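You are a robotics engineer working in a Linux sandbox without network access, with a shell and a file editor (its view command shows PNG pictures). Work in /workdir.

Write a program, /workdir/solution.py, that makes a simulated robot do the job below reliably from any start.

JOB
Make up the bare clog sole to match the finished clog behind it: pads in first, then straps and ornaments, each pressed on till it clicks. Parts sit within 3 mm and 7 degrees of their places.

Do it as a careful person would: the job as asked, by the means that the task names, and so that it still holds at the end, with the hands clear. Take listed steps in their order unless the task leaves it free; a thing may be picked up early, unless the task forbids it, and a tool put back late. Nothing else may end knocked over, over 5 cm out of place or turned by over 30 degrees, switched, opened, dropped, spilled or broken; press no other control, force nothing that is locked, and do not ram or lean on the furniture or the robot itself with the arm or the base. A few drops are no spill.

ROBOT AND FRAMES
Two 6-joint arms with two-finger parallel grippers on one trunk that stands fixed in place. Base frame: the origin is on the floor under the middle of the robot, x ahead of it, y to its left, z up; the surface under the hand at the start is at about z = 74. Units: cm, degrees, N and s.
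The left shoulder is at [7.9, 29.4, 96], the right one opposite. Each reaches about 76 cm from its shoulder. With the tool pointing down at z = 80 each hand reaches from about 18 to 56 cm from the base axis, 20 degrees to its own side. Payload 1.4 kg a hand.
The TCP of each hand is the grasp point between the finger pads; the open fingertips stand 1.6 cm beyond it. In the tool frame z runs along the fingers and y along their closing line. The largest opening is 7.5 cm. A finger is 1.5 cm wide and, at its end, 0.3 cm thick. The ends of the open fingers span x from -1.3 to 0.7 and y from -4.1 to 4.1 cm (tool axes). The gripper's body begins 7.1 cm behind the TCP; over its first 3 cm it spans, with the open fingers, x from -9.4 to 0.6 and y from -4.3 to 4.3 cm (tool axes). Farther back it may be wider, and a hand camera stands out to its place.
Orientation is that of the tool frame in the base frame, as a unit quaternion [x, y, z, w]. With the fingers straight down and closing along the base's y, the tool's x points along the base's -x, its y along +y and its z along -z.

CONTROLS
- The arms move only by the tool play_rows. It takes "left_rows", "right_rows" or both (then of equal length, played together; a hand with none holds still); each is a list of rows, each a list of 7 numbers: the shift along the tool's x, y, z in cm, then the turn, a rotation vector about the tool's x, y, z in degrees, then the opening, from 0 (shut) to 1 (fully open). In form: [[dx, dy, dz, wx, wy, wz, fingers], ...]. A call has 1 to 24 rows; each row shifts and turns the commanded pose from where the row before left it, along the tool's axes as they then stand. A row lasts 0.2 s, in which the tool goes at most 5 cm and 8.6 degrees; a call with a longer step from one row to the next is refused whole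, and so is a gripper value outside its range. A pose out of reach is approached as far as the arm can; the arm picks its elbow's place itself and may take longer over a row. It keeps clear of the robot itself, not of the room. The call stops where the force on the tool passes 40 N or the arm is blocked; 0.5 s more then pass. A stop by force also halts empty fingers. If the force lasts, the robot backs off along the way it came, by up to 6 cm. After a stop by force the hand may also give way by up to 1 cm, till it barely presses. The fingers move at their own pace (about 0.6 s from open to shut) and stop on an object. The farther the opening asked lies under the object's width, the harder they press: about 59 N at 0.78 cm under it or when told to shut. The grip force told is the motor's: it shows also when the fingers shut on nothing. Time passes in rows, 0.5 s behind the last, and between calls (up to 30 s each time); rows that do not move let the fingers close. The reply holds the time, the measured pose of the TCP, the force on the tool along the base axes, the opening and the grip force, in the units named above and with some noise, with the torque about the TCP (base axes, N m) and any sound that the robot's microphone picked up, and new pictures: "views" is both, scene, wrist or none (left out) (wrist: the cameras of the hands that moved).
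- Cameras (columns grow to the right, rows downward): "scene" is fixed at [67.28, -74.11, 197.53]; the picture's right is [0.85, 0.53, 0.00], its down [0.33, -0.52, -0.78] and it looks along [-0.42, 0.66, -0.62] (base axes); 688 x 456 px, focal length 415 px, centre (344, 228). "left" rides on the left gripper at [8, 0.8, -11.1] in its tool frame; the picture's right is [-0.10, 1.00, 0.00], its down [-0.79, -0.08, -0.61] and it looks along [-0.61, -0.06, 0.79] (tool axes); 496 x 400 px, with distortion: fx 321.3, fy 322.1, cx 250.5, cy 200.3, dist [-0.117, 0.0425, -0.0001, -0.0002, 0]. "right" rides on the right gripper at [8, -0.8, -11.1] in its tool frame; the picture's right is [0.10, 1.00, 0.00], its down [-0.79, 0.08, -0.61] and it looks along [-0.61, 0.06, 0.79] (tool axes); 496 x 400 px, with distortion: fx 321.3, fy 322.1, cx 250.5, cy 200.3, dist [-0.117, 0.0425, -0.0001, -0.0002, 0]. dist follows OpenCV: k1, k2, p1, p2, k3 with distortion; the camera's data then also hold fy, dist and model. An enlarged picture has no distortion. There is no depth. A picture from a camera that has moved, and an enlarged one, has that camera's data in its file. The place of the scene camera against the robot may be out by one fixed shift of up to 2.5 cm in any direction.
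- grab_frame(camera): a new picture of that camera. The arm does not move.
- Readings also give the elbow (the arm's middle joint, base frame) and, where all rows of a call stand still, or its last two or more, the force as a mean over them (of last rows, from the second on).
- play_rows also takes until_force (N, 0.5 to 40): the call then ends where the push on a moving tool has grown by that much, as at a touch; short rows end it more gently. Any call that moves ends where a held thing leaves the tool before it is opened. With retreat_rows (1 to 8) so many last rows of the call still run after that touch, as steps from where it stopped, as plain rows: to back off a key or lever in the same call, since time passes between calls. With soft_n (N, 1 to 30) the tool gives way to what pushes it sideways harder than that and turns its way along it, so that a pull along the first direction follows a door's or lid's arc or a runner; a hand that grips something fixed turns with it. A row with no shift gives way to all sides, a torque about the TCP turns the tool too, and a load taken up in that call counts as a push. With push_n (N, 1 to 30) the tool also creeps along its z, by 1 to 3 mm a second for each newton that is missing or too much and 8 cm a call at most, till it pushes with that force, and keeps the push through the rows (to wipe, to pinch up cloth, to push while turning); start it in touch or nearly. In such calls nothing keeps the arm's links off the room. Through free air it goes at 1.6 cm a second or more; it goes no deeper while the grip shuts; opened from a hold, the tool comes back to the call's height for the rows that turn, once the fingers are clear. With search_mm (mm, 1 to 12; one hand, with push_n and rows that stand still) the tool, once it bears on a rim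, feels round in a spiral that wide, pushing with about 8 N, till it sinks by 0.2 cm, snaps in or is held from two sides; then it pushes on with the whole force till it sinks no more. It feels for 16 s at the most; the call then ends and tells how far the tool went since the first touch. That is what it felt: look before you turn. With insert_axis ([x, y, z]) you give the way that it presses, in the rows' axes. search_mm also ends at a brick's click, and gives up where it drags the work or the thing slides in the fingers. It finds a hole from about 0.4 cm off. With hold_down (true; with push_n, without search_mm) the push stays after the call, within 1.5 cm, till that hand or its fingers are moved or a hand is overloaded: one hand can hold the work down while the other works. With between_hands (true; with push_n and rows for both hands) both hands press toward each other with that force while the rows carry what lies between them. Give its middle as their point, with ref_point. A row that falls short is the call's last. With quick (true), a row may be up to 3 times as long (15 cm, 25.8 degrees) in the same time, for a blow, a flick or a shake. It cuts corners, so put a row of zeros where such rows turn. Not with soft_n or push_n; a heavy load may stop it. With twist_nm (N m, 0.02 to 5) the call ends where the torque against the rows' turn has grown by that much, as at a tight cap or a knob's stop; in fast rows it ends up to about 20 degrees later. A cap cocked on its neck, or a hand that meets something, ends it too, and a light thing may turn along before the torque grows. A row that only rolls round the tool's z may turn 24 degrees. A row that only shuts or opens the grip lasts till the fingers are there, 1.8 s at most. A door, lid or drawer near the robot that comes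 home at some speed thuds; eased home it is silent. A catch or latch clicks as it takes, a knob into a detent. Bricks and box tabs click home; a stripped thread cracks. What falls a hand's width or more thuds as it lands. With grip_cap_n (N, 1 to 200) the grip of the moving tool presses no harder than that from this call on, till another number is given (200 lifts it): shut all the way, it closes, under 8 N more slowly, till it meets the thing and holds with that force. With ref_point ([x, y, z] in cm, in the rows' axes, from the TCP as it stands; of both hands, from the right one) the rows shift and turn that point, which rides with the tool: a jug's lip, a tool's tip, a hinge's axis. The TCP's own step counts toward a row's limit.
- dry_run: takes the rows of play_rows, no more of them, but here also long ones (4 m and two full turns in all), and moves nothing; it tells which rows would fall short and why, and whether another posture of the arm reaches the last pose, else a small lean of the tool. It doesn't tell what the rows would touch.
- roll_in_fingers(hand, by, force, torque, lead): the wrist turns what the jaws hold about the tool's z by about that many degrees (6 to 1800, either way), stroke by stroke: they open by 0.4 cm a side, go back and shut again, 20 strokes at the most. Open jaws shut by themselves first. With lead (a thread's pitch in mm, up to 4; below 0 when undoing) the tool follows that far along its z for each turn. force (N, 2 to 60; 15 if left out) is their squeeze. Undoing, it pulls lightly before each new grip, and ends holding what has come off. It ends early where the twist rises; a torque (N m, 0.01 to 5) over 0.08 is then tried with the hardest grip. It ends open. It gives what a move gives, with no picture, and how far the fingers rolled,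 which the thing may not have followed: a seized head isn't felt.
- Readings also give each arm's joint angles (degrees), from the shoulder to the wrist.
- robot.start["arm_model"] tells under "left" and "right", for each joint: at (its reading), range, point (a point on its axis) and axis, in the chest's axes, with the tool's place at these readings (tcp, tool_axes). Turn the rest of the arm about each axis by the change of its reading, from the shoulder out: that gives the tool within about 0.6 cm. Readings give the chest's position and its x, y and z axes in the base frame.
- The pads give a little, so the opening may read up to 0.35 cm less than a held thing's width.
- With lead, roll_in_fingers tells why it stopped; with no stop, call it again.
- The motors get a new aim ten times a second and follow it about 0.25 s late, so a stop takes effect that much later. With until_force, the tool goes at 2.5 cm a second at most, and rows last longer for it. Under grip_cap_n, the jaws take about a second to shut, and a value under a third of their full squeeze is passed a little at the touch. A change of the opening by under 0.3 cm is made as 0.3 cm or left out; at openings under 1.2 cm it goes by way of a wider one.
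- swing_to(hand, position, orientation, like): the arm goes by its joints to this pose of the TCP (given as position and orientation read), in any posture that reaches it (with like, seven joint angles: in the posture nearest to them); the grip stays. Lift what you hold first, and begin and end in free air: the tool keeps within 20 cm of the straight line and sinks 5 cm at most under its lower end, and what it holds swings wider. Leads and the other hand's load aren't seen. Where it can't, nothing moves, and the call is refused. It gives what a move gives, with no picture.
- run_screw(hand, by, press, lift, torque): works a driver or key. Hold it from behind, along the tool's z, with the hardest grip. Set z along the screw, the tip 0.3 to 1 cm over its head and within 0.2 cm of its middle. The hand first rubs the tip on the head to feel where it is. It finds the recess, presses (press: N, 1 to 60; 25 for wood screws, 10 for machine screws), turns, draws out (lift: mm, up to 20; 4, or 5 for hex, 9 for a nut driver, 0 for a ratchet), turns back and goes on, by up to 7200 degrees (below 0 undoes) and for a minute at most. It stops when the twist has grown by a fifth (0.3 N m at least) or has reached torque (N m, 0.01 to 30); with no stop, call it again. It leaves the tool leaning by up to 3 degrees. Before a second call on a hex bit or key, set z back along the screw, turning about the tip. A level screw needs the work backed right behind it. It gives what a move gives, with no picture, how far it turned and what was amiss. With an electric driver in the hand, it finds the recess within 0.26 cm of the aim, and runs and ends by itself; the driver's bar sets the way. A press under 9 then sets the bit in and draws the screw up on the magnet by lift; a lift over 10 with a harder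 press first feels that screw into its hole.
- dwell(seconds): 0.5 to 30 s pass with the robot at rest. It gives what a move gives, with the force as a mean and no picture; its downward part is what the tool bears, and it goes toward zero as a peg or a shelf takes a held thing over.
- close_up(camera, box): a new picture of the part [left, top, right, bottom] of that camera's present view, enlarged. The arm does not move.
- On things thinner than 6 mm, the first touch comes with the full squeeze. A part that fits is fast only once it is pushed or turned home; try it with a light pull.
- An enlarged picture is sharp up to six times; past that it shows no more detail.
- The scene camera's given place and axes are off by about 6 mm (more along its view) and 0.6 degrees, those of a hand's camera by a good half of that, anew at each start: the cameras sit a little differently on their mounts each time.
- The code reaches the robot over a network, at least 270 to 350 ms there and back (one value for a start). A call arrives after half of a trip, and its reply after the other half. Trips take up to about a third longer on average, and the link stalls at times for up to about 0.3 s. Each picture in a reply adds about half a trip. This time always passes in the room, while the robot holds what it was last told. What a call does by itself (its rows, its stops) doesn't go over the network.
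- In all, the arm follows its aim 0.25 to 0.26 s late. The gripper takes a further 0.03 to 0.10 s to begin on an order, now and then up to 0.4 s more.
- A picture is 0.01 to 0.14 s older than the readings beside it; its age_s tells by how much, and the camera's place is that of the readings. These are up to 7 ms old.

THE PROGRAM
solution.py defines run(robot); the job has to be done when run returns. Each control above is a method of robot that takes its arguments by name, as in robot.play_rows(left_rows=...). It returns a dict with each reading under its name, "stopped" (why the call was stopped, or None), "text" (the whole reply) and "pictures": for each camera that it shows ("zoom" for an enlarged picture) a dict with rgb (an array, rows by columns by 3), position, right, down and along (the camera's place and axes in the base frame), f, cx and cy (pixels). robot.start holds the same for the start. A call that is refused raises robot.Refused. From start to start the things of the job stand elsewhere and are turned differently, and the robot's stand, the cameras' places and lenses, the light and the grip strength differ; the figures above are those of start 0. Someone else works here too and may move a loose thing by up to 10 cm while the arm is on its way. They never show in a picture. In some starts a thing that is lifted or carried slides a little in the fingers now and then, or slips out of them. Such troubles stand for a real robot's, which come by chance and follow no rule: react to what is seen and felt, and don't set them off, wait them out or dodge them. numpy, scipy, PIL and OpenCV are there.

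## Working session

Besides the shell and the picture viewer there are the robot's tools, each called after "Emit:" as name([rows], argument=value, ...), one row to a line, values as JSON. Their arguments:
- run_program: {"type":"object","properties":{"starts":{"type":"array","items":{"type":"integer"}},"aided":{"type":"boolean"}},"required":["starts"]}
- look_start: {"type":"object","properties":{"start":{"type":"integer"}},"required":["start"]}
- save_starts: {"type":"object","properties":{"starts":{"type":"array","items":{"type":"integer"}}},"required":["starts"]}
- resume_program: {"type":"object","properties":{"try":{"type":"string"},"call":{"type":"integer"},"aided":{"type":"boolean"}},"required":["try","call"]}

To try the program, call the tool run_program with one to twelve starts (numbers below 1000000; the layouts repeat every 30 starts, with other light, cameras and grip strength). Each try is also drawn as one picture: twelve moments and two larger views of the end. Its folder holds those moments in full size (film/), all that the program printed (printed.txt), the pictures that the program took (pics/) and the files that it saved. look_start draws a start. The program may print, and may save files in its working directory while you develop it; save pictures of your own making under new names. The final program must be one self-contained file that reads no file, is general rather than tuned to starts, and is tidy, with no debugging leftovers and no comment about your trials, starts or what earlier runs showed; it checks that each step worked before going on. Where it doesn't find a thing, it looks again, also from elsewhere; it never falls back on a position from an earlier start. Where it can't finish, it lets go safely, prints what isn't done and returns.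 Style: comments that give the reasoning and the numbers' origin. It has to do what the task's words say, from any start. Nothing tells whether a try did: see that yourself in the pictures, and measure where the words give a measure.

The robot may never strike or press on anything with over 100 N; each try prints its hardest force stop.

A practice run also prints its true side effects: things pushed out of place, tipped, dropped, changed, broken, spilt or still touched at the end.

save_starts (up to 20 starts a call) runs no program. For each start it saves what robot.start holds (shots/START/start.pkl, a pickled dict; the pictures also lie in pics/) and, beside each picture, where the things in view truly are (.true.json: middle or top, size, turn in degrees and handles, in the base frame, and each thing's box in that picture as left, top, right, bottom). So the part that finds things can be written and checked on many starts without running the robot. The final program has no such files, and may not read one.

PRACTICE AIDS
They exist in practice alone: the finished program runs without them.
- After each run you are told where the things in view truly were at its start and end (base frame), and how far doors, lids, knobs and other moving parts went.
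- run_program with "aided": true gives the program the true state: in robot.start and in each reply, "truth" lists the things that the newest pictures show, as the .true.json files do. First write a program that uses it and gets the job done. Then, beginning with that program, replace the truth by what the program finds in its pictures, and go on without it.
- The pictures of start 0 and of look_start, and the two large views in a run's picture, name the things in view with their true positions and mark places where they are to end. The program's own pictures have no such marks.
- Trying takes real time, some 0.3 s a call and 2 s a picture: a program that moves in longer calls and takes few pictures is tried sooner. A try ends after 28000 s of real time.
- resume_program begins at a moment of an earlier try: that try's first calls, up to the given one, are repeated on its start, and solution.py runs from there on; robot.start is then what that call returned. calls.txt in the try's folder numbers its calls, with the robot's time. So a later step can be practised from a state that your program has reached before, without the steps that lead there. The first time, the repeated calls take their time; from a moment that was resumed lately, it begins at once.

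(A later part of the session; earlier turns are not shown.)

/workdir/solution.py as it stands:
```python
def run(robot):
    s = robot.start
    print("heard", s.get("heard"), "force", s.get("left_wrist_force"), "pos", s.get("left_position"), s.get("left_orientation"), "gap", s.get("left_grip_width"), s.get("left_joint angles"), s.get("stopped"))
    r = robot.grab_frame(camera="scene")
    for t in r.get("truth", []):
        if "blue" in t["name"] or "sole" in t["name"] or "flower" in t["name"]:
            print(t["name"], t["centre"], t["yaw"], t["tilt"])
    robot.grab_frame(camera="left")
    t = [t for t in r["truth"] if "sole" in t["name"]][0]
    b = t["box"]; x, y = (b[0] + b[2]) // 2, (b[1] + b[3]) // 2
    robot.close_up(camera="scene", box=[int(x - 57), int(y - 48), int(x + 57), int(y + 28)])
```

View /workdir/v/a.png

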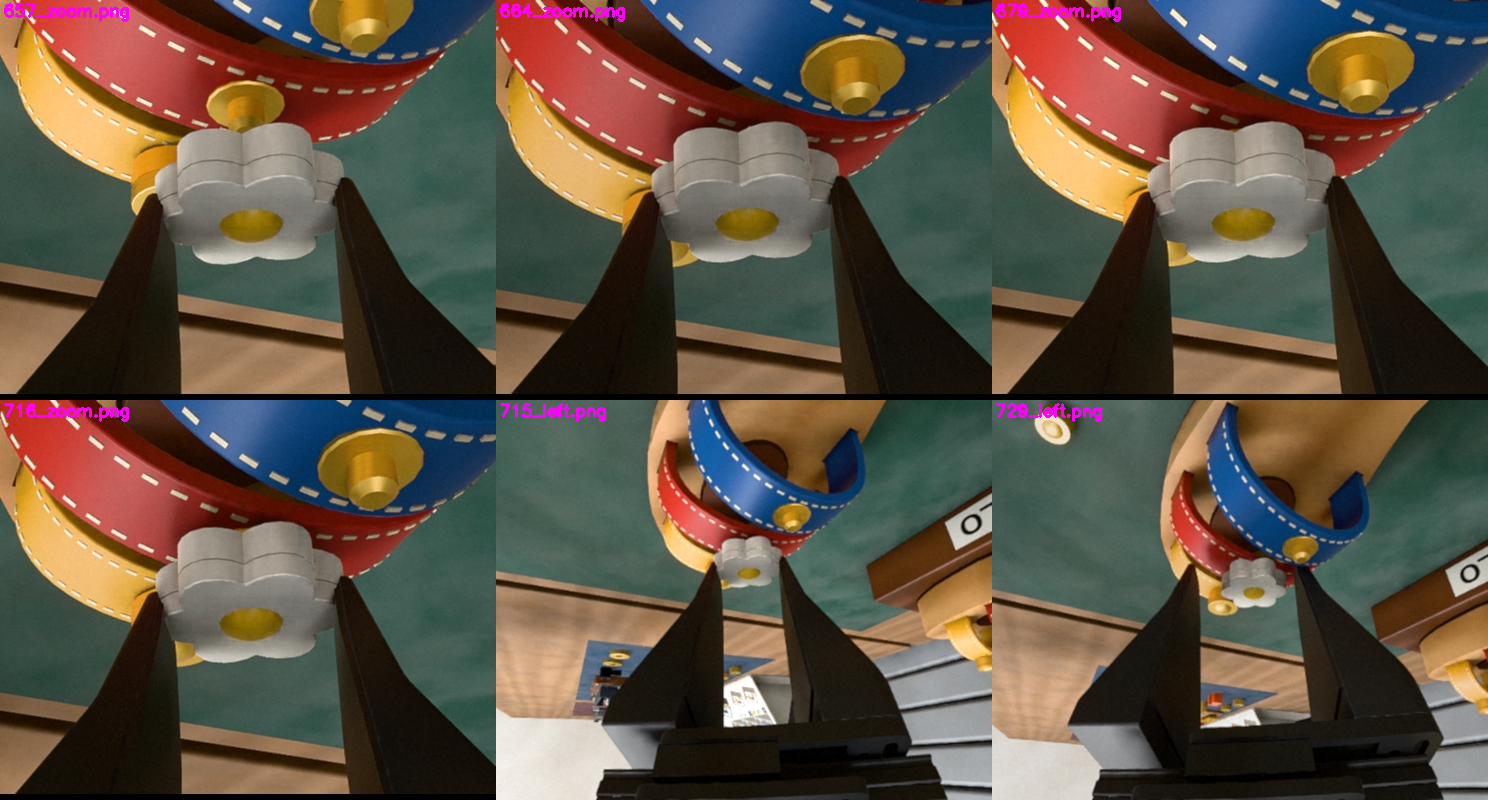

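```bash
cd /workdir && cat build.sh && ./build.sh && md5sum solution.py solution_036.py && wc -l src/*.py && diff -r src src_036 && echo same
```

```text
#!/bin/sh
# ./build.sh -> final program ; ./build.sh dev -> with logging harness
cd /workdir
if [ "$1" = dev ]; then cat src/*.py dev.py hooks.py > solution.py; else cat src/*.py > solution.py; fi
python3 -m py_compile solution.py
50b770d0d2345a2afe8b2b143d6afd42  solution.py
50b770d0d2345a2afe8b2b143d6afd42  solution_036.py
   118 src/a_base.py
   259 src/b_vision.py
   206 src/c_models.py
   417 src/d_arm.py
   117 src/e_find.py
   309 src/f_plan.py
   262 src/g_survey.py
   377 src/h_job.py
  2065 total
same
```

```bash
cd /workdir && cat src/h_job.py
```

```text
# ----------------------------------------------------------------------------- the job


class Job(Survey):
    """Takes the parts one by one and presses them home."""

    def __init__(self, robot):
        super().__init__(robot)
        self.planner, self.refused = Planner(self.arms, self.bench), robot.Refused

    def way_down(self, arm, tool, opening=None):
        """Angles that lead from above the ceiling to HOVER above a pose of the tool."""
        q = arm.solve(shift(z=HOVER) @ tool, margin=1.0)
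        if q is None:
            raise Setback("it is out of reach")
        return self.way_up(arm, q, opening)[::-1]

    def approach(self, arm, tool, opening=None):
        """Go to where the way down to a pose begins, and check from there that all is as it was."""
        top = self.way_down(arm, tool, opening)[0]
        self.use(arm)
        self.travel(arm, top, opening)
        shot = arm.shoot()
        self.update(shot)
        return shot

    def descend(self, arm, part, place, grasp):
        if self.planner.cost(arm, part, place, grasp, slack=True) == np.inf:
            raise Setback("the way down is no longer free")
        way = self.way_down(arm, place @ grasp.tool)
        self.go(arm, way[1:] or way)
        return arm.shoot()

    def sight(self, part, shot, expected):
        """Refit a loose part. If it has been moved, the plan for it is void."""
        if part.pose is not None:
            others = self.bench.in_front(part, part.pose, shot)
            fit = fit_part(part, shot, part.pose, (0.7, 0.15, 0.5, 6), (14, 10, 6, 4, 3, 2), others)
            if fit.shown < 0.4:      # hidden from here, so the look before has to do
                return
            part.pose = self.confirm(part, shot, fit.place) if fit.merit > 0.2 else None
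            if part.pose is None and fit.score > 0.85:      # the hand's shadow may spoil its colour, not its outline
                part.pose = fit.place
        if part.pose is None:
            part.lose(expected[:3, 3])
            self.scan(shot)
        if part.pose is None or np.linalg.norm((part.pose - expected)[:3, 3]) > 2:
            raise Setback("it was not where it had been seen")
        # Found afresh, it may have come out turned by a like-looking angle.
        spin = heading(inv(part.pose) @ expected)
        part.pose = level(part.pose) @ turn(z=spin - (0 if part.symmetry == 30 else wrap(spin, part.symmetry)))

    def see_sole(self, shot, spread=(1, 0.3, 0.7, 3), reaches=(20, 14, 10, 6, 4, 3, 2)):
        sole = self.bench.sole
        fit = fit_near(sole, shot, sole.pose, spread, reaches)
        if fit.score < 0.6:
            raise Setback("the sole was not where it had been seen")
        sole.put(fit.place)

    def see_held(self, arm, shot, slide, pivot):
        """Refit the part in the fingers. They fix it across their faces; along those it may slide and turn.

        An ornament is too small to show its distance, so its height stays as it was felt while that fits.
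        """
        part, tool = arm.part, inv(arm.mount)
        zoom = self.close_up(shot, part, arm.tool() @ arm.held)
        zoom.part = shot.part = None
        guess, axes = tool @ arm.held, tool @ turn(y=np.degrees(np.arctan2(arm.held[0, 2], arm.held[2, 2])))
        spread = (slide, 0.05, 0.005 if isinstance(part, Ornament) else slide, 0.5, pivot, 0.7)
        fit = Fit(part, [zoom.sight()], guess, axes, spread, (12, 8, 5, 3, 2))
        if fit.score < 0.75:
            slid = (0.6, 0.1, 0.6, 1, 10, 2)
            starts = [Fit(part, [shot.sight()], guess, axes, slid, (10, 6, 4, 3),
                          tool @ shift(z=1) @ turn(y=angle) @ shift(z=-1) @ arm.held).pose
                      for angle in (0, -7, 7, -16, 16)]
            other = max((Fit(part, [zoom.sight()], guess, axes, slid, (8, 5, 3, 2), start) for start in starts),
                        key=lambda fit: fit.count)
            fit = other if other.count > 1.3 * fit.count else fit
        if fit.score < 0.3:
            raise Setback("it can't be made out in the fingers")
        shot.part = part
        shot.held = arm.held = arm.mount @ fit.pose
        if isinstance(part, Ornament) and np.linalg.norm((fit.pose - guess)[:3, 3]) > max(3 * slide, 0.3):
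            raise Setback("it has slid in the fingers, so its height there isn't known")
        return fit

    def feel_height(self, arm, part, grasp):
        """A flat part is held by its top 4 to 6 mm. To get that right, the fingertips touch what it lies on."""
        arm.glide(shift(z=0.2) @ part.pose @ grasp.tool)
        touched, felt = arm.touch_down(2), Fingers.lowest(arm.tool())[2] - self.bench.in_recess(part) * part.depth / 2
        if not touched or abs(felt - part.pose[2, 3]) > 0.65:
            self.give_up(arm, part, grasp, "the fingers didn't come down beside it")
        part.pose[2, 3] = felt

    def give_up(self, arm, part, grasp, trouble):
        part.lose(arm.tool()[:3, 3])
        self.let_go(arm, grasp.opening)
        raise Setback(trouble)

    def come_over(self, part, move):
        """Come down to just above a loose part, looking at it twice on the way."""
        arm, grasp, planned = move.arm, move.grasp, part.pose
        arm.clicked = False
        self.sight(part, self.approach(arm, planned @ grasp.tool, grasp.opening), planned)
        self.sight(part, self.descend(arm, part, part.pose, grasp), part.pose)

    def touch(self, arm, part, grasp):
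        arm.glide(shift(z=0.8) @ part.pose @ grasp.tool)
        arm.clicked = False
        if not arm.touch_down(1.6):
            raise Setback("the fingertips didn't meet it")

    def drag(self, part, move):
        """The fingertips grip a part better than the mat does. A command 0.6 cm too low keeps some 5 N on it."""
        arm = move.arm
        self.come_over(part, move)
        self.touch(arm, part, move.grasp)
        way = shift(*(move.to - part.pose)[:2, 3], -0.6)
        part.lose(move.to[:3, 3])
        arm.glide(way @ arm.tool(), 0.5, fine=False)
        arm.glide(shift(z=HOVER) @ arm.tool())

    def pick(self, part, move):
        arm, grasp = move.arm, move.grasp
        self.come_over(part, move)
        if isinstance(part, Strap):
            arm.glide(part.pose @ grasp.tool)
        else:
            self.feel_height(arm, part, grasp)
        if not arm.settle_at(part.pose @ grasp.tool):
            self.give_up(arm, part, grasp, "the fingers didn't come to rest beside it")
        arm.set_fingers(0)
        part.handled = True
        # The pads give, so the gap reads up to 0.35 less than the width held.
        if not max(grasp.width - 0.45, 0.15) < arm.gap < grasp.width + 0.25:
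            self.give_up(arm, part, grasp, "the fingers didn't shut on it as they should")
        arm.part, arm.held, arm.grip_gap = part, grasp.centred(inv(arm.tool()) @ part.pose), arm.gap
        place, part.pose = part.pose, None
        if self.bench.sole.bears(place):
            self.lift_off(arm, grasp)
        arm.glide(shift(z=HOVER) @ place @ grasp.tool)
        self.see_held(arm, arm.shoot(), 0.15, 2)

    def lift_off(self, arm, grasp):
        """Lift the held part a little off the sole. If it is wedged, the sole comes along; then it is left in."""
        sole = self.bench.sole
        self.see_sole(arm.shoot())
        arm.glide(shift(z=1.3) @ arm.tool(), 0.3)
        fit = fit_near(sole, arm.shoot(), sole.pose, (0.3, 0.15, 0.4, 1), (8, 6, 4, 3, 2))
        if fit.score < 0.6 or fit.place[2, 3] - sole.pose[2, 3] > 0.35:
            arm.clicked = False
            if arm.touch_down(2):
                self.leave_in_sole(arm, grasp)
            raise Setback("the sole moved when it was lifted off")

    def leave_in_sole(self, arm, grasp):
        part, sole = arm.part, self.bench.sole
        part.seated = True
        sole.put(sole.pose)
        self.let_go(arm, grasp.opening)
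        part.done = arm.clicked

    def let_go(self, arm, opening):
        arm.relax()
        arm.part = None
        arm.set_fingers(opening)
        arm.glide(arm.tool() @ shift(z=-BACK_OUT))

    def put_down(self, move):
        arm, part = move.arm, move.arm.part
        grasp = Grasp(inv(arm.held), arm.gap)
        self.approach(arm, move.to @ grasp.tool)
        if self.bench.clearance(moved_balls(move.to, part_balls(part))) < 1:
            raise Setback("the spot for it is no longer free")
        self.descend(arm, part, move.to, grasp)
        arm.glide(shift(z=0.8) @ move.to @ grasp.tool)
        arm.clicked = False
        arm.touch_down(2)
        part.pose = level(arm.tool() @ arm.held)
        part.pose[2, 3] = level(move.to)[2, 3] if lean(move.to) > 45 else BENCH_Z
        self.let_go(arm, grasp.opening)

    def offset(self, arm, seat):
        """The held part's pose from its seat, as a step."""
        return unstep(inv(self.bench.sole.pose @ seat) @ arm.tool() @ arm.held)

    def feel_in(self, arm, seat):
        """Steer the part over its hole, bearing on the rim with about 3 N; tells whether it sank in."""
        part, sole, touches, resting = arm.part, self.bench.sole, 0, 0
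        for i in range(60):
            if i % 5 == 0 and not arm.clicked:
                shot = arm.shoot()
                self.see_held(arm, shot, 0.05, 0.7)
                self.see_sole(shot, (0.15, 0.1, 0.3, 0.5), (6, 4, 3, 2))
            off = self.offset(arm, seat)
            sunk = part.depth - off[2]
            # Heights are known to 0.15 cm only, so half the depth will do if it stays there. A pad can
            # jam aslant at that depth, so it is worked for longer.
            resting = resting + 1 if sunk > part.caught / 2 else 0
            if sunk > part.caught or resting > (18 if isinstance(part, Pad) else 6) or arm.clicked:
                return True
            touching = arm.load > (0.6 if sunk > -0.2 else 1.2) * TOUCH
            touches += touching
            if touching and touches > 2 and sunk < -0.08 and isinstance(part, Ornament):
                # It bears on the stud, so it hangs lower in the fingers than it seemed to.
                tool, held = arm.tool(), arm.tool() @ arm.held
                arm.held = inv(tool) @ slid_to_height(held, apply(tool, arm.mount[:3, 3]), held[2, 3] + 0.5 * sunk)
            if touching and touches % 10 == 0:      # it may already hang in the chamfer, held by friction
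                arm.press(apply(arm.tool(), arm.held[:3, 3]), 6)
                continue
            # If it doesn't find the hole where the pictures put it, it tries in a widening spiral.
            aside = turn(z=35 * touches)[:2, 0] * np.clip(0.012 * (touches - 4), 0, 0.25)
            if not touching:
                off[2] = off[2] - 0.3 if np.linalg.norm(off[:2] - aside) < 0.2 else part.depth + 0.1
            arm.nudge(sole.pose @ seat @ shift(*aside, off[2]) @ inv(arm.held), 0.6 * (TOUCH - arm.load) * touching)
        return False

    def push_in(self, arm, seat):
        """Find the hole and press. A strap that needs more force can be let go there; an ornament might fall off."""
        part, arm.clicked = arm.part, False
        if not self.feel_in(arm, seat):
            raise Setback("it didn't go into its hole")
        arm.touch_down(part.depth)
        if not isinstance(part, Pad):
            arm.press(apply(arm.tool(), arm.held[:3, 3]), 30)
        if isinstance(part, Ornament) and not arm.clicked:
            raise Setback("it didn't click")

    def seat(self, move):
        arm, part, sole = move.arm, move.arm.part, self.bench.sole

        def above(height):
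            return sole.pose @ move.to @ shift(z=part.depth + height)

        shot = self.approach(arm, above(0) @ inv(arm.held))
        self.see_held(arm, shot, 0.1, 1.5)
        self.see_sole(shot)
        shot = self.descend(arm, part, above(0), Grasp(inv(arm.held), arm.gap))
        self.see_sole(shot, (0.3, 0.15, 0.4, 1), (10, 6, 4, 3, 2))
        arm.glide(above(0.4) @ inv(arm.held))
        try:
            self.push_in(arm, move.to)
        except Setback:
            if arm.part:
                self.lift_off(arm, move.grasp)
            raise
        self.leave_in_sole(arm, move.grasp)

    def gauge(self, part):
        """A part's pose in its seat's frame, or None if it isn't near. It takes two views to tell height from place."""
        sole, sights = self.bench.sole, []
        part.seated = True
        sole.put(sole.pose)
        for yaw in (50, -50):
            shot = self.look_at(apply(part.pose, (0, 0, part.height)), 23, yaw)
            if shot:
                self.see_sole(shot)
                zoom = shot.arm.zoom(shot, apply(part.pose, (0, 0, part.height)), 14)
                seat = fit_near(sole, zoom, sole.pose, (0.2, 0.1, 0.3, 0.5), (6, 4, 3, 2)).pose @ part.seat
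                sights.append(zoom.sight(seat, self.bench.in_front(part, part.pose, shot)))
        reaches = (10, 7, 5, 3, 2) if isinstance(part, Ornament) else (22, 16, 12, 8, 5, 3, 2)
        fit = Fit(part, sights, np.eye(4), np.eye(4), (0.5, 0.5, 0.5, 8, 8, 5), reaches)
        return fit.pose if fit.score > 0.7 else None

    def press_home(self, part):
        """Press a part that sits in its hole with the shut fingertips; tells whether it is then home.

        A pad always needs this, as the fingers that hold it come to rest on the sole. Where no click
        comes, the cameras tell whether the part is down. If it leans, its high side is pressed.
        """
        top = part.rim[0][0, 2]
        for presses in range(4):
            place = self.gauge(part)
            if place is None or np.linalg.norm(place[:2, 3]) > 0.35 or abs(heading(place)) > 6:
                break
            high = max(apply(place, part.rim[0]), key=lambda point: point[2])
            if presses and high[2] - top < 0.1 + 0.06 * presses and np.linalg.norm(place[:3, 3]) < 0.25:
                return True
            point = apply(part.pose, (*high[:2] * min(lean(place) / 5, 0.6), top))
            ways = self.planner.for_pressing(self.planner.ways_to_touch(part, point, Planner.TILTS))
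            if presses == 3 or not ways:
                break
            _, arm, grasp = ways[0]
            self.see_sole(self.approach(arm, part.pose @ grasp.tool, 0))
            self.see_sole(self.descend(arm, part, part.pose, grasp))
            self.touch(arm, part, grasp)
            arm.press(Fingers.lowest(arm.tool()), 21 if isinstance(part, Pad) else 33)
            arm.glide(arm.tool() @ shift(z=-BACK_OUT))
            if arm.clicked:
                return True
        seat = part.pose
        part.lose(seat[:3, 3])
        if place is not None:
            part.pose = level(seat @ place)
        return False

    def free_hands(self):
        for arm in self.arms:
            if arm.part:
                self.put_down(self.planner.way_out(arm))
        return True

    def advance(self, part):
        """Make the next move with a part, from how things now are; tells whether it is then home."""
        self.free_hands()
        self.find_parts(part)
        if (part.seated or self.bench.in_recess(part)) and self.press_home(part):
            part.done = True
            return True
        self.find_parts(part)
        move = self.planner.next_move(part)
        try:
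            if move.kind == "drag":
                self.drag(part, move)
            else:
                self.pick(part, move)
                (self.seat if move.kind == "seat" else self.put_down)(move)
        except Setback:
            self.planner.failed.append((move.arm, move.arm.tool()))
            raise
        return part.done

    def persist(self, name, attempt, times):
        """Repeat an attempt till it tells that it is done. A setback may shift the sole, so that is found afresh."""
        self.planner.failed, self.vain_searches = [], 0
        for _ in range(times):
            try:
                if self.sole_in_doubt:
                    self.find_sole()
                if attempt():
                    return
            except (Setback, self.refused) as trouble:
                print(f"{name}: {trouble}.")
                self.sole_in_doubt = True
            if self.vain_searches == 4:
                break
        raise Setback(f"{name} is given up")

    def inspect(self):
        """A last look at the ornaments, and with them at their straps. One that isn't there counts as loose again."""
        for ornament in self.bench.ornaments:
            place = self.gauge(ornament)
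            if place is None or np.linalg.norm(place[:3, 3]) > 0.6:
                ornament.lose(ornament.pose[:3, 3])
        return True

    def fit_all(self):
        bench = self.bench
        # Low straps go before high ones, and so do their ornaments: then the fingers have most room.
        for part in bench.pads + bench.straps + sorted(bench.ornaments, key=lambda ornament: ornament.strap.height):
            if not part.done:
                self.persist("The " + part.name, lambda: self.advance(part), 20)

    def make_up_clog(self):
        self.persist("The calibration", self.calibrate, 4)
        self.persist("The pattern", self.read_pattern, 4)
        self.fit_all()
        self.persist("The last look", self.inspect, 3)
        self.fit_all()

    def put_down_all(self):
        self.sole_in_doubt = False
        self.persist("Putting down", self.free_hands, 3)

    def park(self):
        self.use(None)


def run(robot):
    job = Job(robot)
    for stage in (job.make_up_clog, job.put_down_all, job.park):
        try:
            stage()
        except (Setback, robot.Refused) as trouble:
            print(f"{trouble}.")
    left = [part.name for part in job.bench.parts if not part.done]
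    print("Not done: " + ", ".join(left) + "." if left else "The clog is made up.")
```

```bash
cd /workdir && cat src/a_base.py src/d_arm.py
```

```text
"""Make up a clog: two pads, three straps, three ornaments, each pressed home on the bare sole.

The fits have 0.5 mm of play while the arms are off by a centimetre, so nothing is placed by
dead reckoning. Every part and the sole have a small 3-D model that is fitted to the hand camera's
pictures; part and seat are measured in the same picture and the difference is steered to zero.
Units are cm, degrees and newtons. A pose is a 4 x 4 matrix.
"""
import cv2
import numpy as np
from scipy.optimize import least_squares
from scipy.spatial.transform import Rotation


class Setback(Exception):
    """A step didn't work out; the part is looked for afresh and tried again."""


# ----------------------------------------------------------------------------- geometry


def rot(vector):
    """Rotation matrix of a rotation vector in degrees."""
    return cv2.Rodrigues(np.radians(np.asarray(vector, float)))[0]


def rotvec(matrix):
    return Rotation.from_matrix(matrix[:3, :3]).as_rotvec(degrees=True)


def pose(matrix=None, place=(0, 0, 0)):
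    out = np.eye(4)
    if matrix is not None:
        out[:3, :3] = matrix[:3, :3]
    out[:3, 3] = place
    return out


def shift(x=0.0, y=0.0, z=0.0):
    return pose(None, (x, y, z))


def turn(x=0.0, y=0.0, z=0.0):
    return pose(rot((x, y, z)))


def step(six):
    """Pose from a shift and a rotation vector, the order of a row of play_rows."""
    return pose(rot(six[3:]), six[:3])


def unstep(matrix):
    return np.r_[matrix[:3, 3], rotvec(matrix)]


def inv(matrix):
    return pose(matrix[:3, :3].T, -matrix[:3, :3].T @ matrix[:3, 3])


def difference(goal, now):
    """Shift and turn, in the base axes, that take one pose to another."""
    return np.r_[goal[:3, 3] - now[:3, 3], rotvec(goal[:3, :3] @ now[:3, :3].T)]


def apply(matrix, points):
    return np.asarray(points, float) @ matrix[:3, :3].T + matrix[:3, 3]


def unit(vectors):
    return vectors / (np.linalg.norm(vectors, axis=-1, keepdims=True) + 1e-12)


def heading(matrix, axis=0):
    """Direction of one of a pose's axes, seen from above."""
    return np.degrees(np.arctan2(matrix[1, axis], matrix[0, axis]))


def lean(matrix):
    """Angle between a pose's z and the vertical."""
    return np.degrees(np.arccos(np.clip(matrix[2, 2], -1, 1)))


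def level(matrix):
    """The pose with the axis that is nearest to the vertical made vertical."""
    up = matrix[:3, np.abs(matrix[2, :3]).argmax()]
    return pose(rot(np.degrees(np.cross(up, (0, 0, np.sign(up[2]))))) @ matrix[:3, :3], matrix[:3, 3])


def slid_to_height(place, eye, z):
    """A thing seen from `eye`, moved along the line of sight to a height: the picture can hardly tell the two apart."""
    ray = place[:3, 3] - eye
    return shift(*ray * (z - place[2, 3]) / ray[2]) @ place


def wrap(angle, period=360.0):
    return (angle + period / 2) % period - period / 2


def nearest_rotation(matrix):
    u, _, v = np.linalg.svd(matrix)
    return u @ v


def along_line(points, gap):
    """Points about `gap` apart on a polyline, with its direction at each."""
    points = np.asarray(points, float)
    pieces = np.diff(points, axis=0)
    ends = np.r_[0, np.cumsum(np.linalg.norm(pieces, axis=1))]
    count = max(1, round(ends[-1] / gap))
    at = (np.arange(count) + 0.5) * ends[-1] / count
    i = np.searchsorted(ends, at) - 1
    return points[i] + pieces[i] * ((at - ends[i]) / np.diff(ends)[i])[:, None], unit(pieces[i])


def ellipse(a, b, count=48):
    angle = np.linspace(0, 2 * np.pi, count, endpoint=False)
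    return np.c_[a * np.cos(angle), b * np.sin(angle)]


# ----------------------------------------------------------------------------- the arms

FULL_OPENING = 7.5
TIP = 1.6                          # the fingertips stand this far beyond the TCP
JOINTS = [0, 1, 3, 4, 5, 6]        # the third of the seven listed joints never moves
# Measured by pressing on the bench and by slow sweeps to and fro: a joint's stiffness (N m per
# degree), its backlash behind the reading, and how far its command must lead before it moves.
STIFFNESS = np.radians([80, 80, 80, 10, 10, 10])
BACKLASH = np.array([0.14, 0.03, 0.01, 0.04, 0.09, 0.06])
DEAD_BAND = np.array([0.27, 0.68, 0.42, 0.38, 0.5, 0.4]) + BACKLASH
NIMBLE = np.array([0.3, 0.3, 0.35, 1, 1, 1])      # how freely each joint is used for small steps
CAMERA_AT = (8.7, 0, -12)          # the middle of the camera's case, in the tool's frame
TOUCH = 3.0                        # in free air, friction alone reads as up to 2 N of downward force
UP = np.array([0, 0, 1.0])
DOWN = turn(y=180)                 # the tool pointing down, its camera towards the robot


class Block:
    """A box that is only ever in the way."""

    def __init__(self, place, low, high):
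        self.pose, self.boxes = place, [(np.array(low), np.array(high))]
        corners = np.array([(high[0], high[1]), (low[0], high[1]), (low[0], low[1]), (high[0], low[1])])
        self.paint = Solid.prism(corners, [(low[2], 1), (high[2], 1)]).paint


def moved_balls(place, balls):
    return np.c_[apply(place, balls[:, :3]), balls[:, 3]]


def gap_between(thing, balls):
    """The least gap between a thing's boxes and balls (x, y, z, radius in the base frame)."""
    points, gap = apply(inv(thing.pose), balls[:, :3]), np.inf
    for low, high in thing.boxes:
        out = np.maximum(low - points, points - high)
        gap = min(gap, (np.linalg.norm(np.maximum(out, 0), axis=1) + np.minimum(out.max(1), 0) - balls[:, 3]).min())
    return gap


class Fingers:
    """The two fingers, in the tool's frame."""

    # Height, front, back and thickness of a finger's sections, from its outline in the hand camera.
    SECTIONS = ((TIP, 0.6, -0.8, 0.24), (-1.23, 0.62, -2.66, 0.74), (-6.0, 0.63, -5.77, 2.7))

    def __init__(self, gap):
        inner = gap / 2 + 0.025
        self.solids = [Solid([[(front, side * inner, z), (front, side * (inner + thick), z),
                               (back, side * (inner + min(thick, 0.3)), z), (back, side * inner, z)]
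                              for z, front, back, thick in self.SECTIONS]) for side in (-1, 1)]
        box = np.array([(1, 1), (-1, 1), (-1, -1), (1, -1)]) * (5.2, max(inner + 3.3, 4.8)) + (-4.3, 0)
        self.body = Solid.prism(box, [(-9, 1), (-5.5, 1)])
        # Balls (x, y, z, radius) that cover the fingers, the gripper's body and the camera on its stalk.
        balls = []
        for z in (1.3, 0.6, -0.3, -1.3, -2.8, -4.4, -6.0):
            back = np.interp(-z, [-TIP, 1.23, 6], [-0.8, -3.0, -8.0])
            thick = np.interp(-z, [-TIP, 1.23, 6], [0.5, 0.8, 2.7])
            balls += [(x, side * (inner + thick / 2), z, thick / 2)
                      for side in (-1, 1) for x in np.linspace(back + thick / 2, 0.6 - thick / 2, 3)]
        balls += [(x, y, -8.6, 1.6) for x in (-7.8, -4.4, -1) for y in (-2.9, 0, 2.9)]
        balls += [(-4.4, 0, z, 4.0) for z in (-12, -16, -20)]
        self.balls = np.array(balls + [(*CAMERA_AT, 1.7), (5.5, 0, -13.5, 1.5), (2, 0, -14, 1.5)])

    @classmethod
    def lowest(cls, tool):
        """Where the shut fingers' ends touch a level surface: at their middle, or at a corner if the tool leans."""
        corners = apply(tool, [(x, 0, TIP) for x in cls.SECTIONS[0][1:3]])
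        share = np.clip(0.5 + (corners[1, 2] - corners[0, 2]) / 0.2, 0, 1)
        return share * corners[0] + (1 - share) * corners[1]

    def look_for(self, cues, seen_at):
        others = cues.hidden
        cues.hidden = cv2.dilate(self.body.paint(cues.view, seen_at, cues.view.blank()), np.ones((41, 41)))
        for solid in self.solids:
            cues.outline(solid, seen_at, "finger")
        cues.hidden = others

    def paint(self, view, seen_at, mask):
        for solid in self.solids + [self.body]:
            solid.paint(view, seen_at, mask)
        return mask


def told_camera(picture):
    axes = np.transpose([picture[axis] for axis in ("right", "down", "along")])
    return pose(nearest_rotation(axes), picture["position"])


class Shot:
    """A hand camera's picture together with the state of the arm that took it."""

    def __init__(self, arm, picture):
        self.arm, self.view = arm, View(picture)
        self.joints, self.fingers = arm.q, Fingers(max(arm.gap, 0.0))
        self.part, self.held = arm.part, arm.held

    @property
    def camera(self):
        return self.arm.tool(self.joints) @ self.arm.mount

    def hidden(self, others=(), margin=3):
        """Mask of what the hand covers, and of what other things (thing, pose in the base frame) cover."""
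        mask, to_camera = self.fingers.paint(self.view, inv(self.arm.mount), self.view.blank()), inv(self.camera)
        if self.part:
            self.part.paint(self.view, inv(self.arm.mount) @ self.held, mask)
        for thing, place in others:
            if apply(to_camera, place[:3, 3])[2] > 6:
                thing.paint(self.view, to_camera @ place, mask)
        return cv2.dilate(mask, np.ones((2 * margin + 1,) * 2))

    def sight(self, frame=np.eye(4), others=()):
        return self.view, self.hidden(others), frame


class Arm:
    """One arm. It is steered by its joint angles, since its errors (offsets, friction, give) lie there.

    `q` are the angles as read and `aim` as commanded. Poses are true ones: they include the offsets
    of the joints and of the arm's foot, and the camera's mount, that calibration finds.
    """

    # The robot keeps its hands 2.2 cm from the plate that the arms stand on, whatever their opening.
    # Both shapes are fitted to where dry_run says that rows would fall short.
    PLATE, HAND = Block(np.eye(4), (-20, -42, 80.4), (14.4, 42, 85.4)), Fingers(3.0).balls

    def __init__(self, robot, side):
        self.robot, self.side = robot, side
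        start = robot.start
        model = start["arm_model"][side]
        chest = pose(np.transpose(start["chest axes"]), start["chest position"])
        self.zero, self.range = np.array(model["at"])[JOINTS], np.array(model["range"])[JOINTS]
        self.points = apply(chest, np.array(model["point"])[JOINTS])
        self.axes = unit(np.array(model["axis"])[JOINTS] @ chest[:3, :3].T)
        self.flange = chest @ pose(nearest_rotation(np.transpose(model["tool_axes"])), model["tcp"])
        self.offsets, self.foot, self.bias = np.zeros(6), np.zeros(3), np.zeros(6)
        self.q = self.aim = self.zero
        self.opening = FULL_OPENING
        self.part, self.held = None, None       # what it holds, and that part's pose in the tool's frame
        self.grip_gap = 0.0                     # the fingers' gap when they had shut on it
        self.clicked = self.stopped = self.adrift = False
        self.read(start)
        self.aim = self.first = self.q
        self.given_mount = self.mount = inv(self.chain(self.q)[0]) @ told_camera(start["pictures"][side])

    def chain(self, angles):
        """The tool's pose, its shift and turn (base axes) for a degree of each joint, and a point on each axis."""
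        matrix, place, points, axes = np.eye(3), np.zeros(3), [], []
        for point, axis, angle in zip(self.points, self.axes, angles - self.zero):
            points.append(matrix @ point + place)
            axes.append(matrix @ axis)
            matrix = matrix @ rot(axis * angle)
            place = points[-1] - matrix @ point
        tool = pose(matrix, place) @ self.flange
        return tool, np.c_[np.radians(np.cross(axes, tool[:3, 3] - points)), axes].T, points

    def shortfall(self, q, points):
        """How much less far the wrist truly is from the shoulder than the angles say, as a vector.

        The foot's offset is made up at the elbow, which works the less the straighter that is. The
        factor is fitted to sightings of the sole with the elbow between 20 and 130 degrees.
        """
        outward = unit(points[3] - points[1])
        return 216 * (self.foot @ outward / max(q[2], 15)) ** 2 * outward

    def bend(self, q):
        """The elbow's angle, less what the shortfall takes from its hold on the reach. At 0 the arm is stretched."""
        return q[2] - 510 * np.linalg.norm(self.shortfall(q, self.chain(q)[2])) / max(q[2], 15)

    def true_chain(self, q):
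        tool, rates, points = self.chain(q + self.offsets)
        short = self.shortfall(q, points)
        tool[:3, 3] += self.foot - short
        rates[:3, 2] += 2 * short / max(q[2], 15)
        return tool, rates

    def correct(self, values):
        """Take on six joint offsets, a step of the camera's mount, and how far off the TCP was read at the start."""
        self.offsets, self.mount = values[:6], self.given_mount @ step(values[6:12])
        self.foot = values[12:] + (self.chain(self.first)[0] - self.chain(self.first + self.offsets)[0])[:3, 3]

    def allows(self, q, margin):
        """Whether the arm can take these angles with `margin` degrees to spare."""
        tool, _, points = self.chain(q)
        upper, camera = unit(points[2] - points[1]), apply(tool, CAMERA_AT) - points[1]
        # Near its full stretch the elbow can't steer the tool any more. Folded up, it brings the
        # camera to the upper arm, and the robot halts when their middles are 5 cm apart.
        return ((q > self.range[:, 0] + margin).all() and (q < self.range[:, 1] - margin).all()
                and self.bend(q) > 16 + 2.5 * margin and q[2] < 166 - margin
                and np.linalg.norm(camera - upper * np.clip(camera @ upper, -6, 26)) > 6.3 + margin / 3
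                and gap_between(self.PLATE, moved_balls(tool, self.HAND)) > 2.4 + margin / 4)

    def tool(self, q=None):
        return self.true_chain(self.q if q is None else q)[0]

    def bearing(self, point):
        return np.degrees(np.arctan2(point[1] - self.points[0, 1], point[0] - self.points[0, 0]))

    def solve(self, goal, near=None, margin=4.0):
        """Readings at which the tool has this pose; None if that is within `margin` degrees of a joint's end."""
        if near is None:
            bearing = self.bearing(goal[:3, 3])
            near = (bearing * self.axes[0, 2], 35, 80, 55, 90, wrap(heading(goal, 1) - 90 - bearing))
        q, weights = np.array(near), np.array([1, 1, 1, 0.3, 0.3, 0.3])
        for _ in range(14):
            tool, rates = self.true_chain(q)
            miss, rates = difference(goal, tool) * weights, rates * weights[:, None]
            if np.linalg.norm(miss) < 0.002:
                return q if self.allows(q, margin) else None
            change = np.linalg.solve(rates.T @ rates + 1e-5 * np.eye(6), rates.T @ miss)
            q = q + change * min(1, 25 / np.abs(change).max())
        return None

    def read(self, reply):
        """Take in a reply. Joint angles and the tool's pose are both rounded, so they are merged."""
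        side = self.side
        q = np.array(reply[side + "_joint angles"])[JOINTS]
        told = pose(Rotation.from_quat(reply[side + "_orientation"]).as_matrix(), reply[side + "_position"])
        tool, rates, _ = self.chain(q)
        weights = 0.05 / np.array([0.012, 0.012, 0.012, 0.06, 0.06, 0.06])
        rates, miss = rates * weights[:, None], difference(told, tool) * weights
        q = q + np.linalg.solve(rates.T @ rates + np.eye(6), rates.T @ miss)
        self.q = np.clip(self.q, q - BACKLASH, q + BACKLASH)
        self.gap = reply[side + "_grip_width"]
        self.load = reply[side + "_wrist_force"][2]        # how hard the tool bears down
        self.listen(reply)

    def listen(self, reply):
        self.clicked |= any(sound in str(reply.get("heard")) for sound in ("snap", "click"))
        return reply

    def play(self, aims, opening=None, **options):
        """Command these joint angles, a row each; gives the last reply."""
        self.opening = self.opening if opening is None else float(np.clip(opening, 0, FULL_OPENING))
        aims = list(aims)
        while aims:
            rows, last = [], self.aim
            while aims and len(rows) < 24:
                share = 1.0
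                while True:      # a row may go 5 cm and 8.6 degrees
                    aim = last + share * (aims[0] - last)
                    row = unstep(inv(self.chain(last)[0]) @ self.chain(aim)[0])
                    if np.linalg.norm(row[:3]) < 4.8 and np.linalg.norm(row[3:]) < 8.4:
                        break
                    share *= 0.7
                if share == 1.0:
                    aims.pop(0)
                rows.append([*map(float, row), self.opening / FULL_OPENING])
                last = aim
            reply = self.robot.play_rows(**{self.side + "_rows": rows}, **options)
            self.aim = last
            self.read(reply)
            self.stopped = reply["stopped"] or "out of reach" in reply["text"]
            # After a stop the robot puts its command where the tool is. At its limits it may also shift
            # the command without a word; then the lead that is reckoned here is more than the load explains.
            self.adrift = np.abs(self.aim - self.q - self.bias).max() > 4 + 0.8 * abs(self.load)
            if self.stopped or self.adrift:
                self.aim, self.bias = self.q, np.zeros(6)
            if self.stopped:
                aims = []
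            if self.part and self.gap < 0.5 * self.grip_gap:
                self.part.lose(self.tool()[:3, 3])
                self.part = None
                raise Setback("it slipped out of the fingers")
        return reply

    def lead(self):
        """Where each command lies in its joint's dead band, from -1 to 1."""
        return np.clip((self.aim - self.q - self.bias) / DEAD_BAND, -1, 1)

    def follow(self, path, opening=None, fine=False):
        """Go through these angles, each command leading by the joint's dead band.

        Left at the edge of their bands, shoulder and elbow may break loose later and sink a stretched
        arm by 2 cm. So their commands end inside, unless it is a `fine` move and more is to come.
        """
        start, lead, aims = self.q, self.lead(), []
        for before, q in zip([start] + path, path):
            lead = np.clip(lead + (q - before) / 0.06, -1, 1)
            aims.append(q + self.bias + lead * DEAD_BAND)
        self.play(aims if fine else aims + [aims[-1], aims[-1] - lead * DEAD_BAND * (0, 0.8, 0.8, 0, 0, 0)], opening)
        if fine and not self.stopped:
            # A joint that has moved shows where the middle of its dead band lies in this posture.
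            moved = (np.abs(self.q - start) > 0.2) & (np.abs(lead) == 1)
            self.bias = self.bias + 0.3 * moved * np.clip(path[-1] - self.q, -1.5, 1.5)

    def line(self, goal, pace):
        """Readings along the straight way to a pose, `pace` cm apart; None if a part of it is out of reach."""
        here, q, path = self.tool(), self.q, []
        way = unstep(inv(here) @ goal)
        count = int(np.ceil(max(np.linalg.norm(way[:3]) / pace, np.linalg.norm(way[3:]) / (3 * pace), 1)))
        for i in range(count):
            q = self.solve(here @ step(way * (i + 1) / count), q, margin=1.0)
            if q is None:
                return None
            path.append(q)
        return path

    def glide(self, goal, pace=1.0, fine=True):
        path = self.line(goal, pace)
        if path is None:
            raise Setback("a straight move is out of reach")
        self.follow(path, fine=fine)

    def nudge(self, goal, force=0.0):
        """A small step of the command towards a pose, and so much more force downwards.

        While it moves, the arm wavers by about a millimetre, which a stretched elbow turns into several.
        So the steps are short, and the nimble wrist does more of them than the sticky shoulder, at the
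        price of a degree or so of lean. A joint that has to move also takes up a third of its dead band.
        """
        tool, rates = self.true_chain(self.q)
        miss, weights = difference(goal, tool), 1 / np.array([0.03, 0.03, 0.03, 0.3, 0.3, 0.15])
        for part, most in ((miss[:2], 0.15), (miss[2:3], 0.15), (miss[3:], 1.0)):
            part *= min(0.7, most / (np.linalg.norm(part) + 1e-9))
        weighted = rates * weights[:, None]
        change = np.linalg.solve(weighted.T @ weighted + np.diag(1 / NIMBLE ** 2), weighted.T @ (weights * miss))
        needed = np.abs(change) * np.linalg.norm(rates[:3], axis=0) > 0.03
        change += needed * (np.sign(change) - self.lead()) * DEAD_BAND / 3
        self.play([self.aim + change + self.push_lead(tool[:3, 3], force * -UP)])

    def relax(self):
        """Bring the commands well inside the dead bands, so that nothing jumps when the fingers shut or open."""
        self.play([self.q + self.bias + 0.6 * self.lead() * DEAD_BAND] * 2)

    def settle_at(self, goal):
        """Come to rest within 2 mm of a pose and 1 mm of its height (1.7 mm if it is hard); tells whether it did."""
        relaxed = False
        for tolerance in np.linspace(0.08, 0.17, 50):
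            miss = difference(goal, self.tool())
            there = abs(miss[2]) < tolerance and np.linalg.norm(miss[:2]) < 0.2
            if there and relaxed or self.load > 3 * TOUCH:
                return there
            relaxed = there
            self.relax() if there else self.nudge(goal)
        return False

    def touch_down(self, farthest):
        """Go straight down till the tool bears on something; tells whether it did within so many cm."""
        start, fell = self.tool(), np.inf
        for _ in range(40):
            sunk = start[2, 3] - self.tool()[2, 3]
            if self.load > TOUCH and fell < 0.07 or self.clicked or sunk > farthest:
                break
            self.nudge(shift(z=-sunk - 0.3) @ start)
            fell = start[2, 3] - self.tool()[2, 3] - sunk
        return self.load > TOUCH

    def press(self, point, hardest):
        """Bear down on a point, 3 N harder at a time, till it clicks; then ease off.

        The robot gives up once its command leads by 15 cm or 20 degrees, which a leaning tool at full
        stretch reaches at 20 N. So the last of the force is given a little along the fingers, which
        loads the wrist less; at a quarter of the downward force it doesn't slide the sole.
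        """
        base, along = self.aim, self.tool()[:3, 2] * (1, 1, 0)
        leads = [self.push_lead(point, 0.7 * max(force - 10, 0) * along - force * UP)
                 for force in range(3, hardest + 1, 3)]
        eased = base - leads[0] * 0.7
        for lead in leads:
            ahead = difference(self.tool(base + lead), self.tool())
            if self.clicked or np.linalg.norm(ahead[:3]) > 14.5 or np.linalg.norm(ahead[3:]) > 19.5:
                break
            self.play([base + lead] * 2)
            if self.stopped or self.adrift:
                return
        self.play([self.aim + (eased - self.aim) * share for share in (0.4, 0.7, 1, 1)])

    def push_lead(self, point, force):
        """How far the commands must lead for the tool to bear on a point with just this force."""
        tool, rates = self.true_chain(self.q)
        moment = np.cross(point - tool[:3, 3], force) / 100
        return (np.degrees(rates[:3]).T @ force / 100 + rates[3:].T @ moment) / STIFFNESS

    def set_fingers(self, opening):
        self.play([self.aim] * 5, opening)      # they take 0.6 s, and may start 0.4 s late

    def shoot(self):
        """A picture at rest. Without the two still rows it may show the end of the move before."""
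        return Shot(self, self.play([self.aim] * 2, views="wrist")["pictures"][self.side])

    def zoom(self, shot, point, width):
        """An enlarged picture, `width` cm across, around a point that `shot` shows."""
        seen = apply(inv(shot.camera), point)
        size = shot.view.size * np.clip(width * shot.view.focal[0] / seen[2] / shot.view.size[0], 0.2, 1)
        corner = np.clip(shot.view.project(seen) - size / 2, 0, shot.view.size - size)
        box = [int(k) for k in (*corner, *(corner + size))]
        return Shot(self, self.listen(self.robot.close_up(camera=self.side, box=box))["pictures"]["zoom"])


def calibrate(arms, sightings, finger_fits):
    """Fit each arm's offsets and its camera's mount; returns the sole's pose and the worst miss.

    Every sighting (shot, fit) shows the same level sole of known height. The spreads are those of the
    robot's description: a wrist some degrees off, a camera some millimetres and half a degree, and
    the fingertips some millimetres.
    """
    spread = np.repeat([0.8, 2.5, 0.35, 0.4, 0.45], 3)
    noise = np.array([0.05, 0.05, 0.05, 0.17, 0.17, 0.12])
    first = sightings[-1][0].camera @ sightings[-1][1].pose

    def misses(x):
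        for arm, values in zip(arms, x[3:].reshape(len(arms), -1) * spread):
            arm.correct(values)
        sole = shift(x[0], x[1], BENCH_Z + SOLE_HEIGHT) @ turn(z=x[2])
        out = [unstep(inv(sole) @ shot.camera @ fit.pose) / noise for shot, fit in sightings]
        # The fingers' outline ties the camera to the fingertips much better than it tells a turn.
        out += [unstep(shift(z=-TIP) @ arm.mount @ fit.pose @ shift(z=TIP)) / (0.015, 0.015, 0.015, 0.5, 0.5, 0.3)
                for arm, fit in finger_fits]
        return np.concatenate(out + [x[3:]])

    result = least_squares(misses, np.r_[first[:2, 3], heading(first), np.zeros(len(spread) * len(arms))],
                           loss="soft_l1", f_scale=2.0, max_nfev=25)
    left = misses(result.x)[:6 * len(sightings)].reshape(-1, 6) * noise
    x, y, yaw = result.x[:3]
    return shift(x, y, BENCH_Z + SOLE_HEIGHT) @ turn(z=yaw), np.linalg.norm(left[:, :3], axis=1).max()
```

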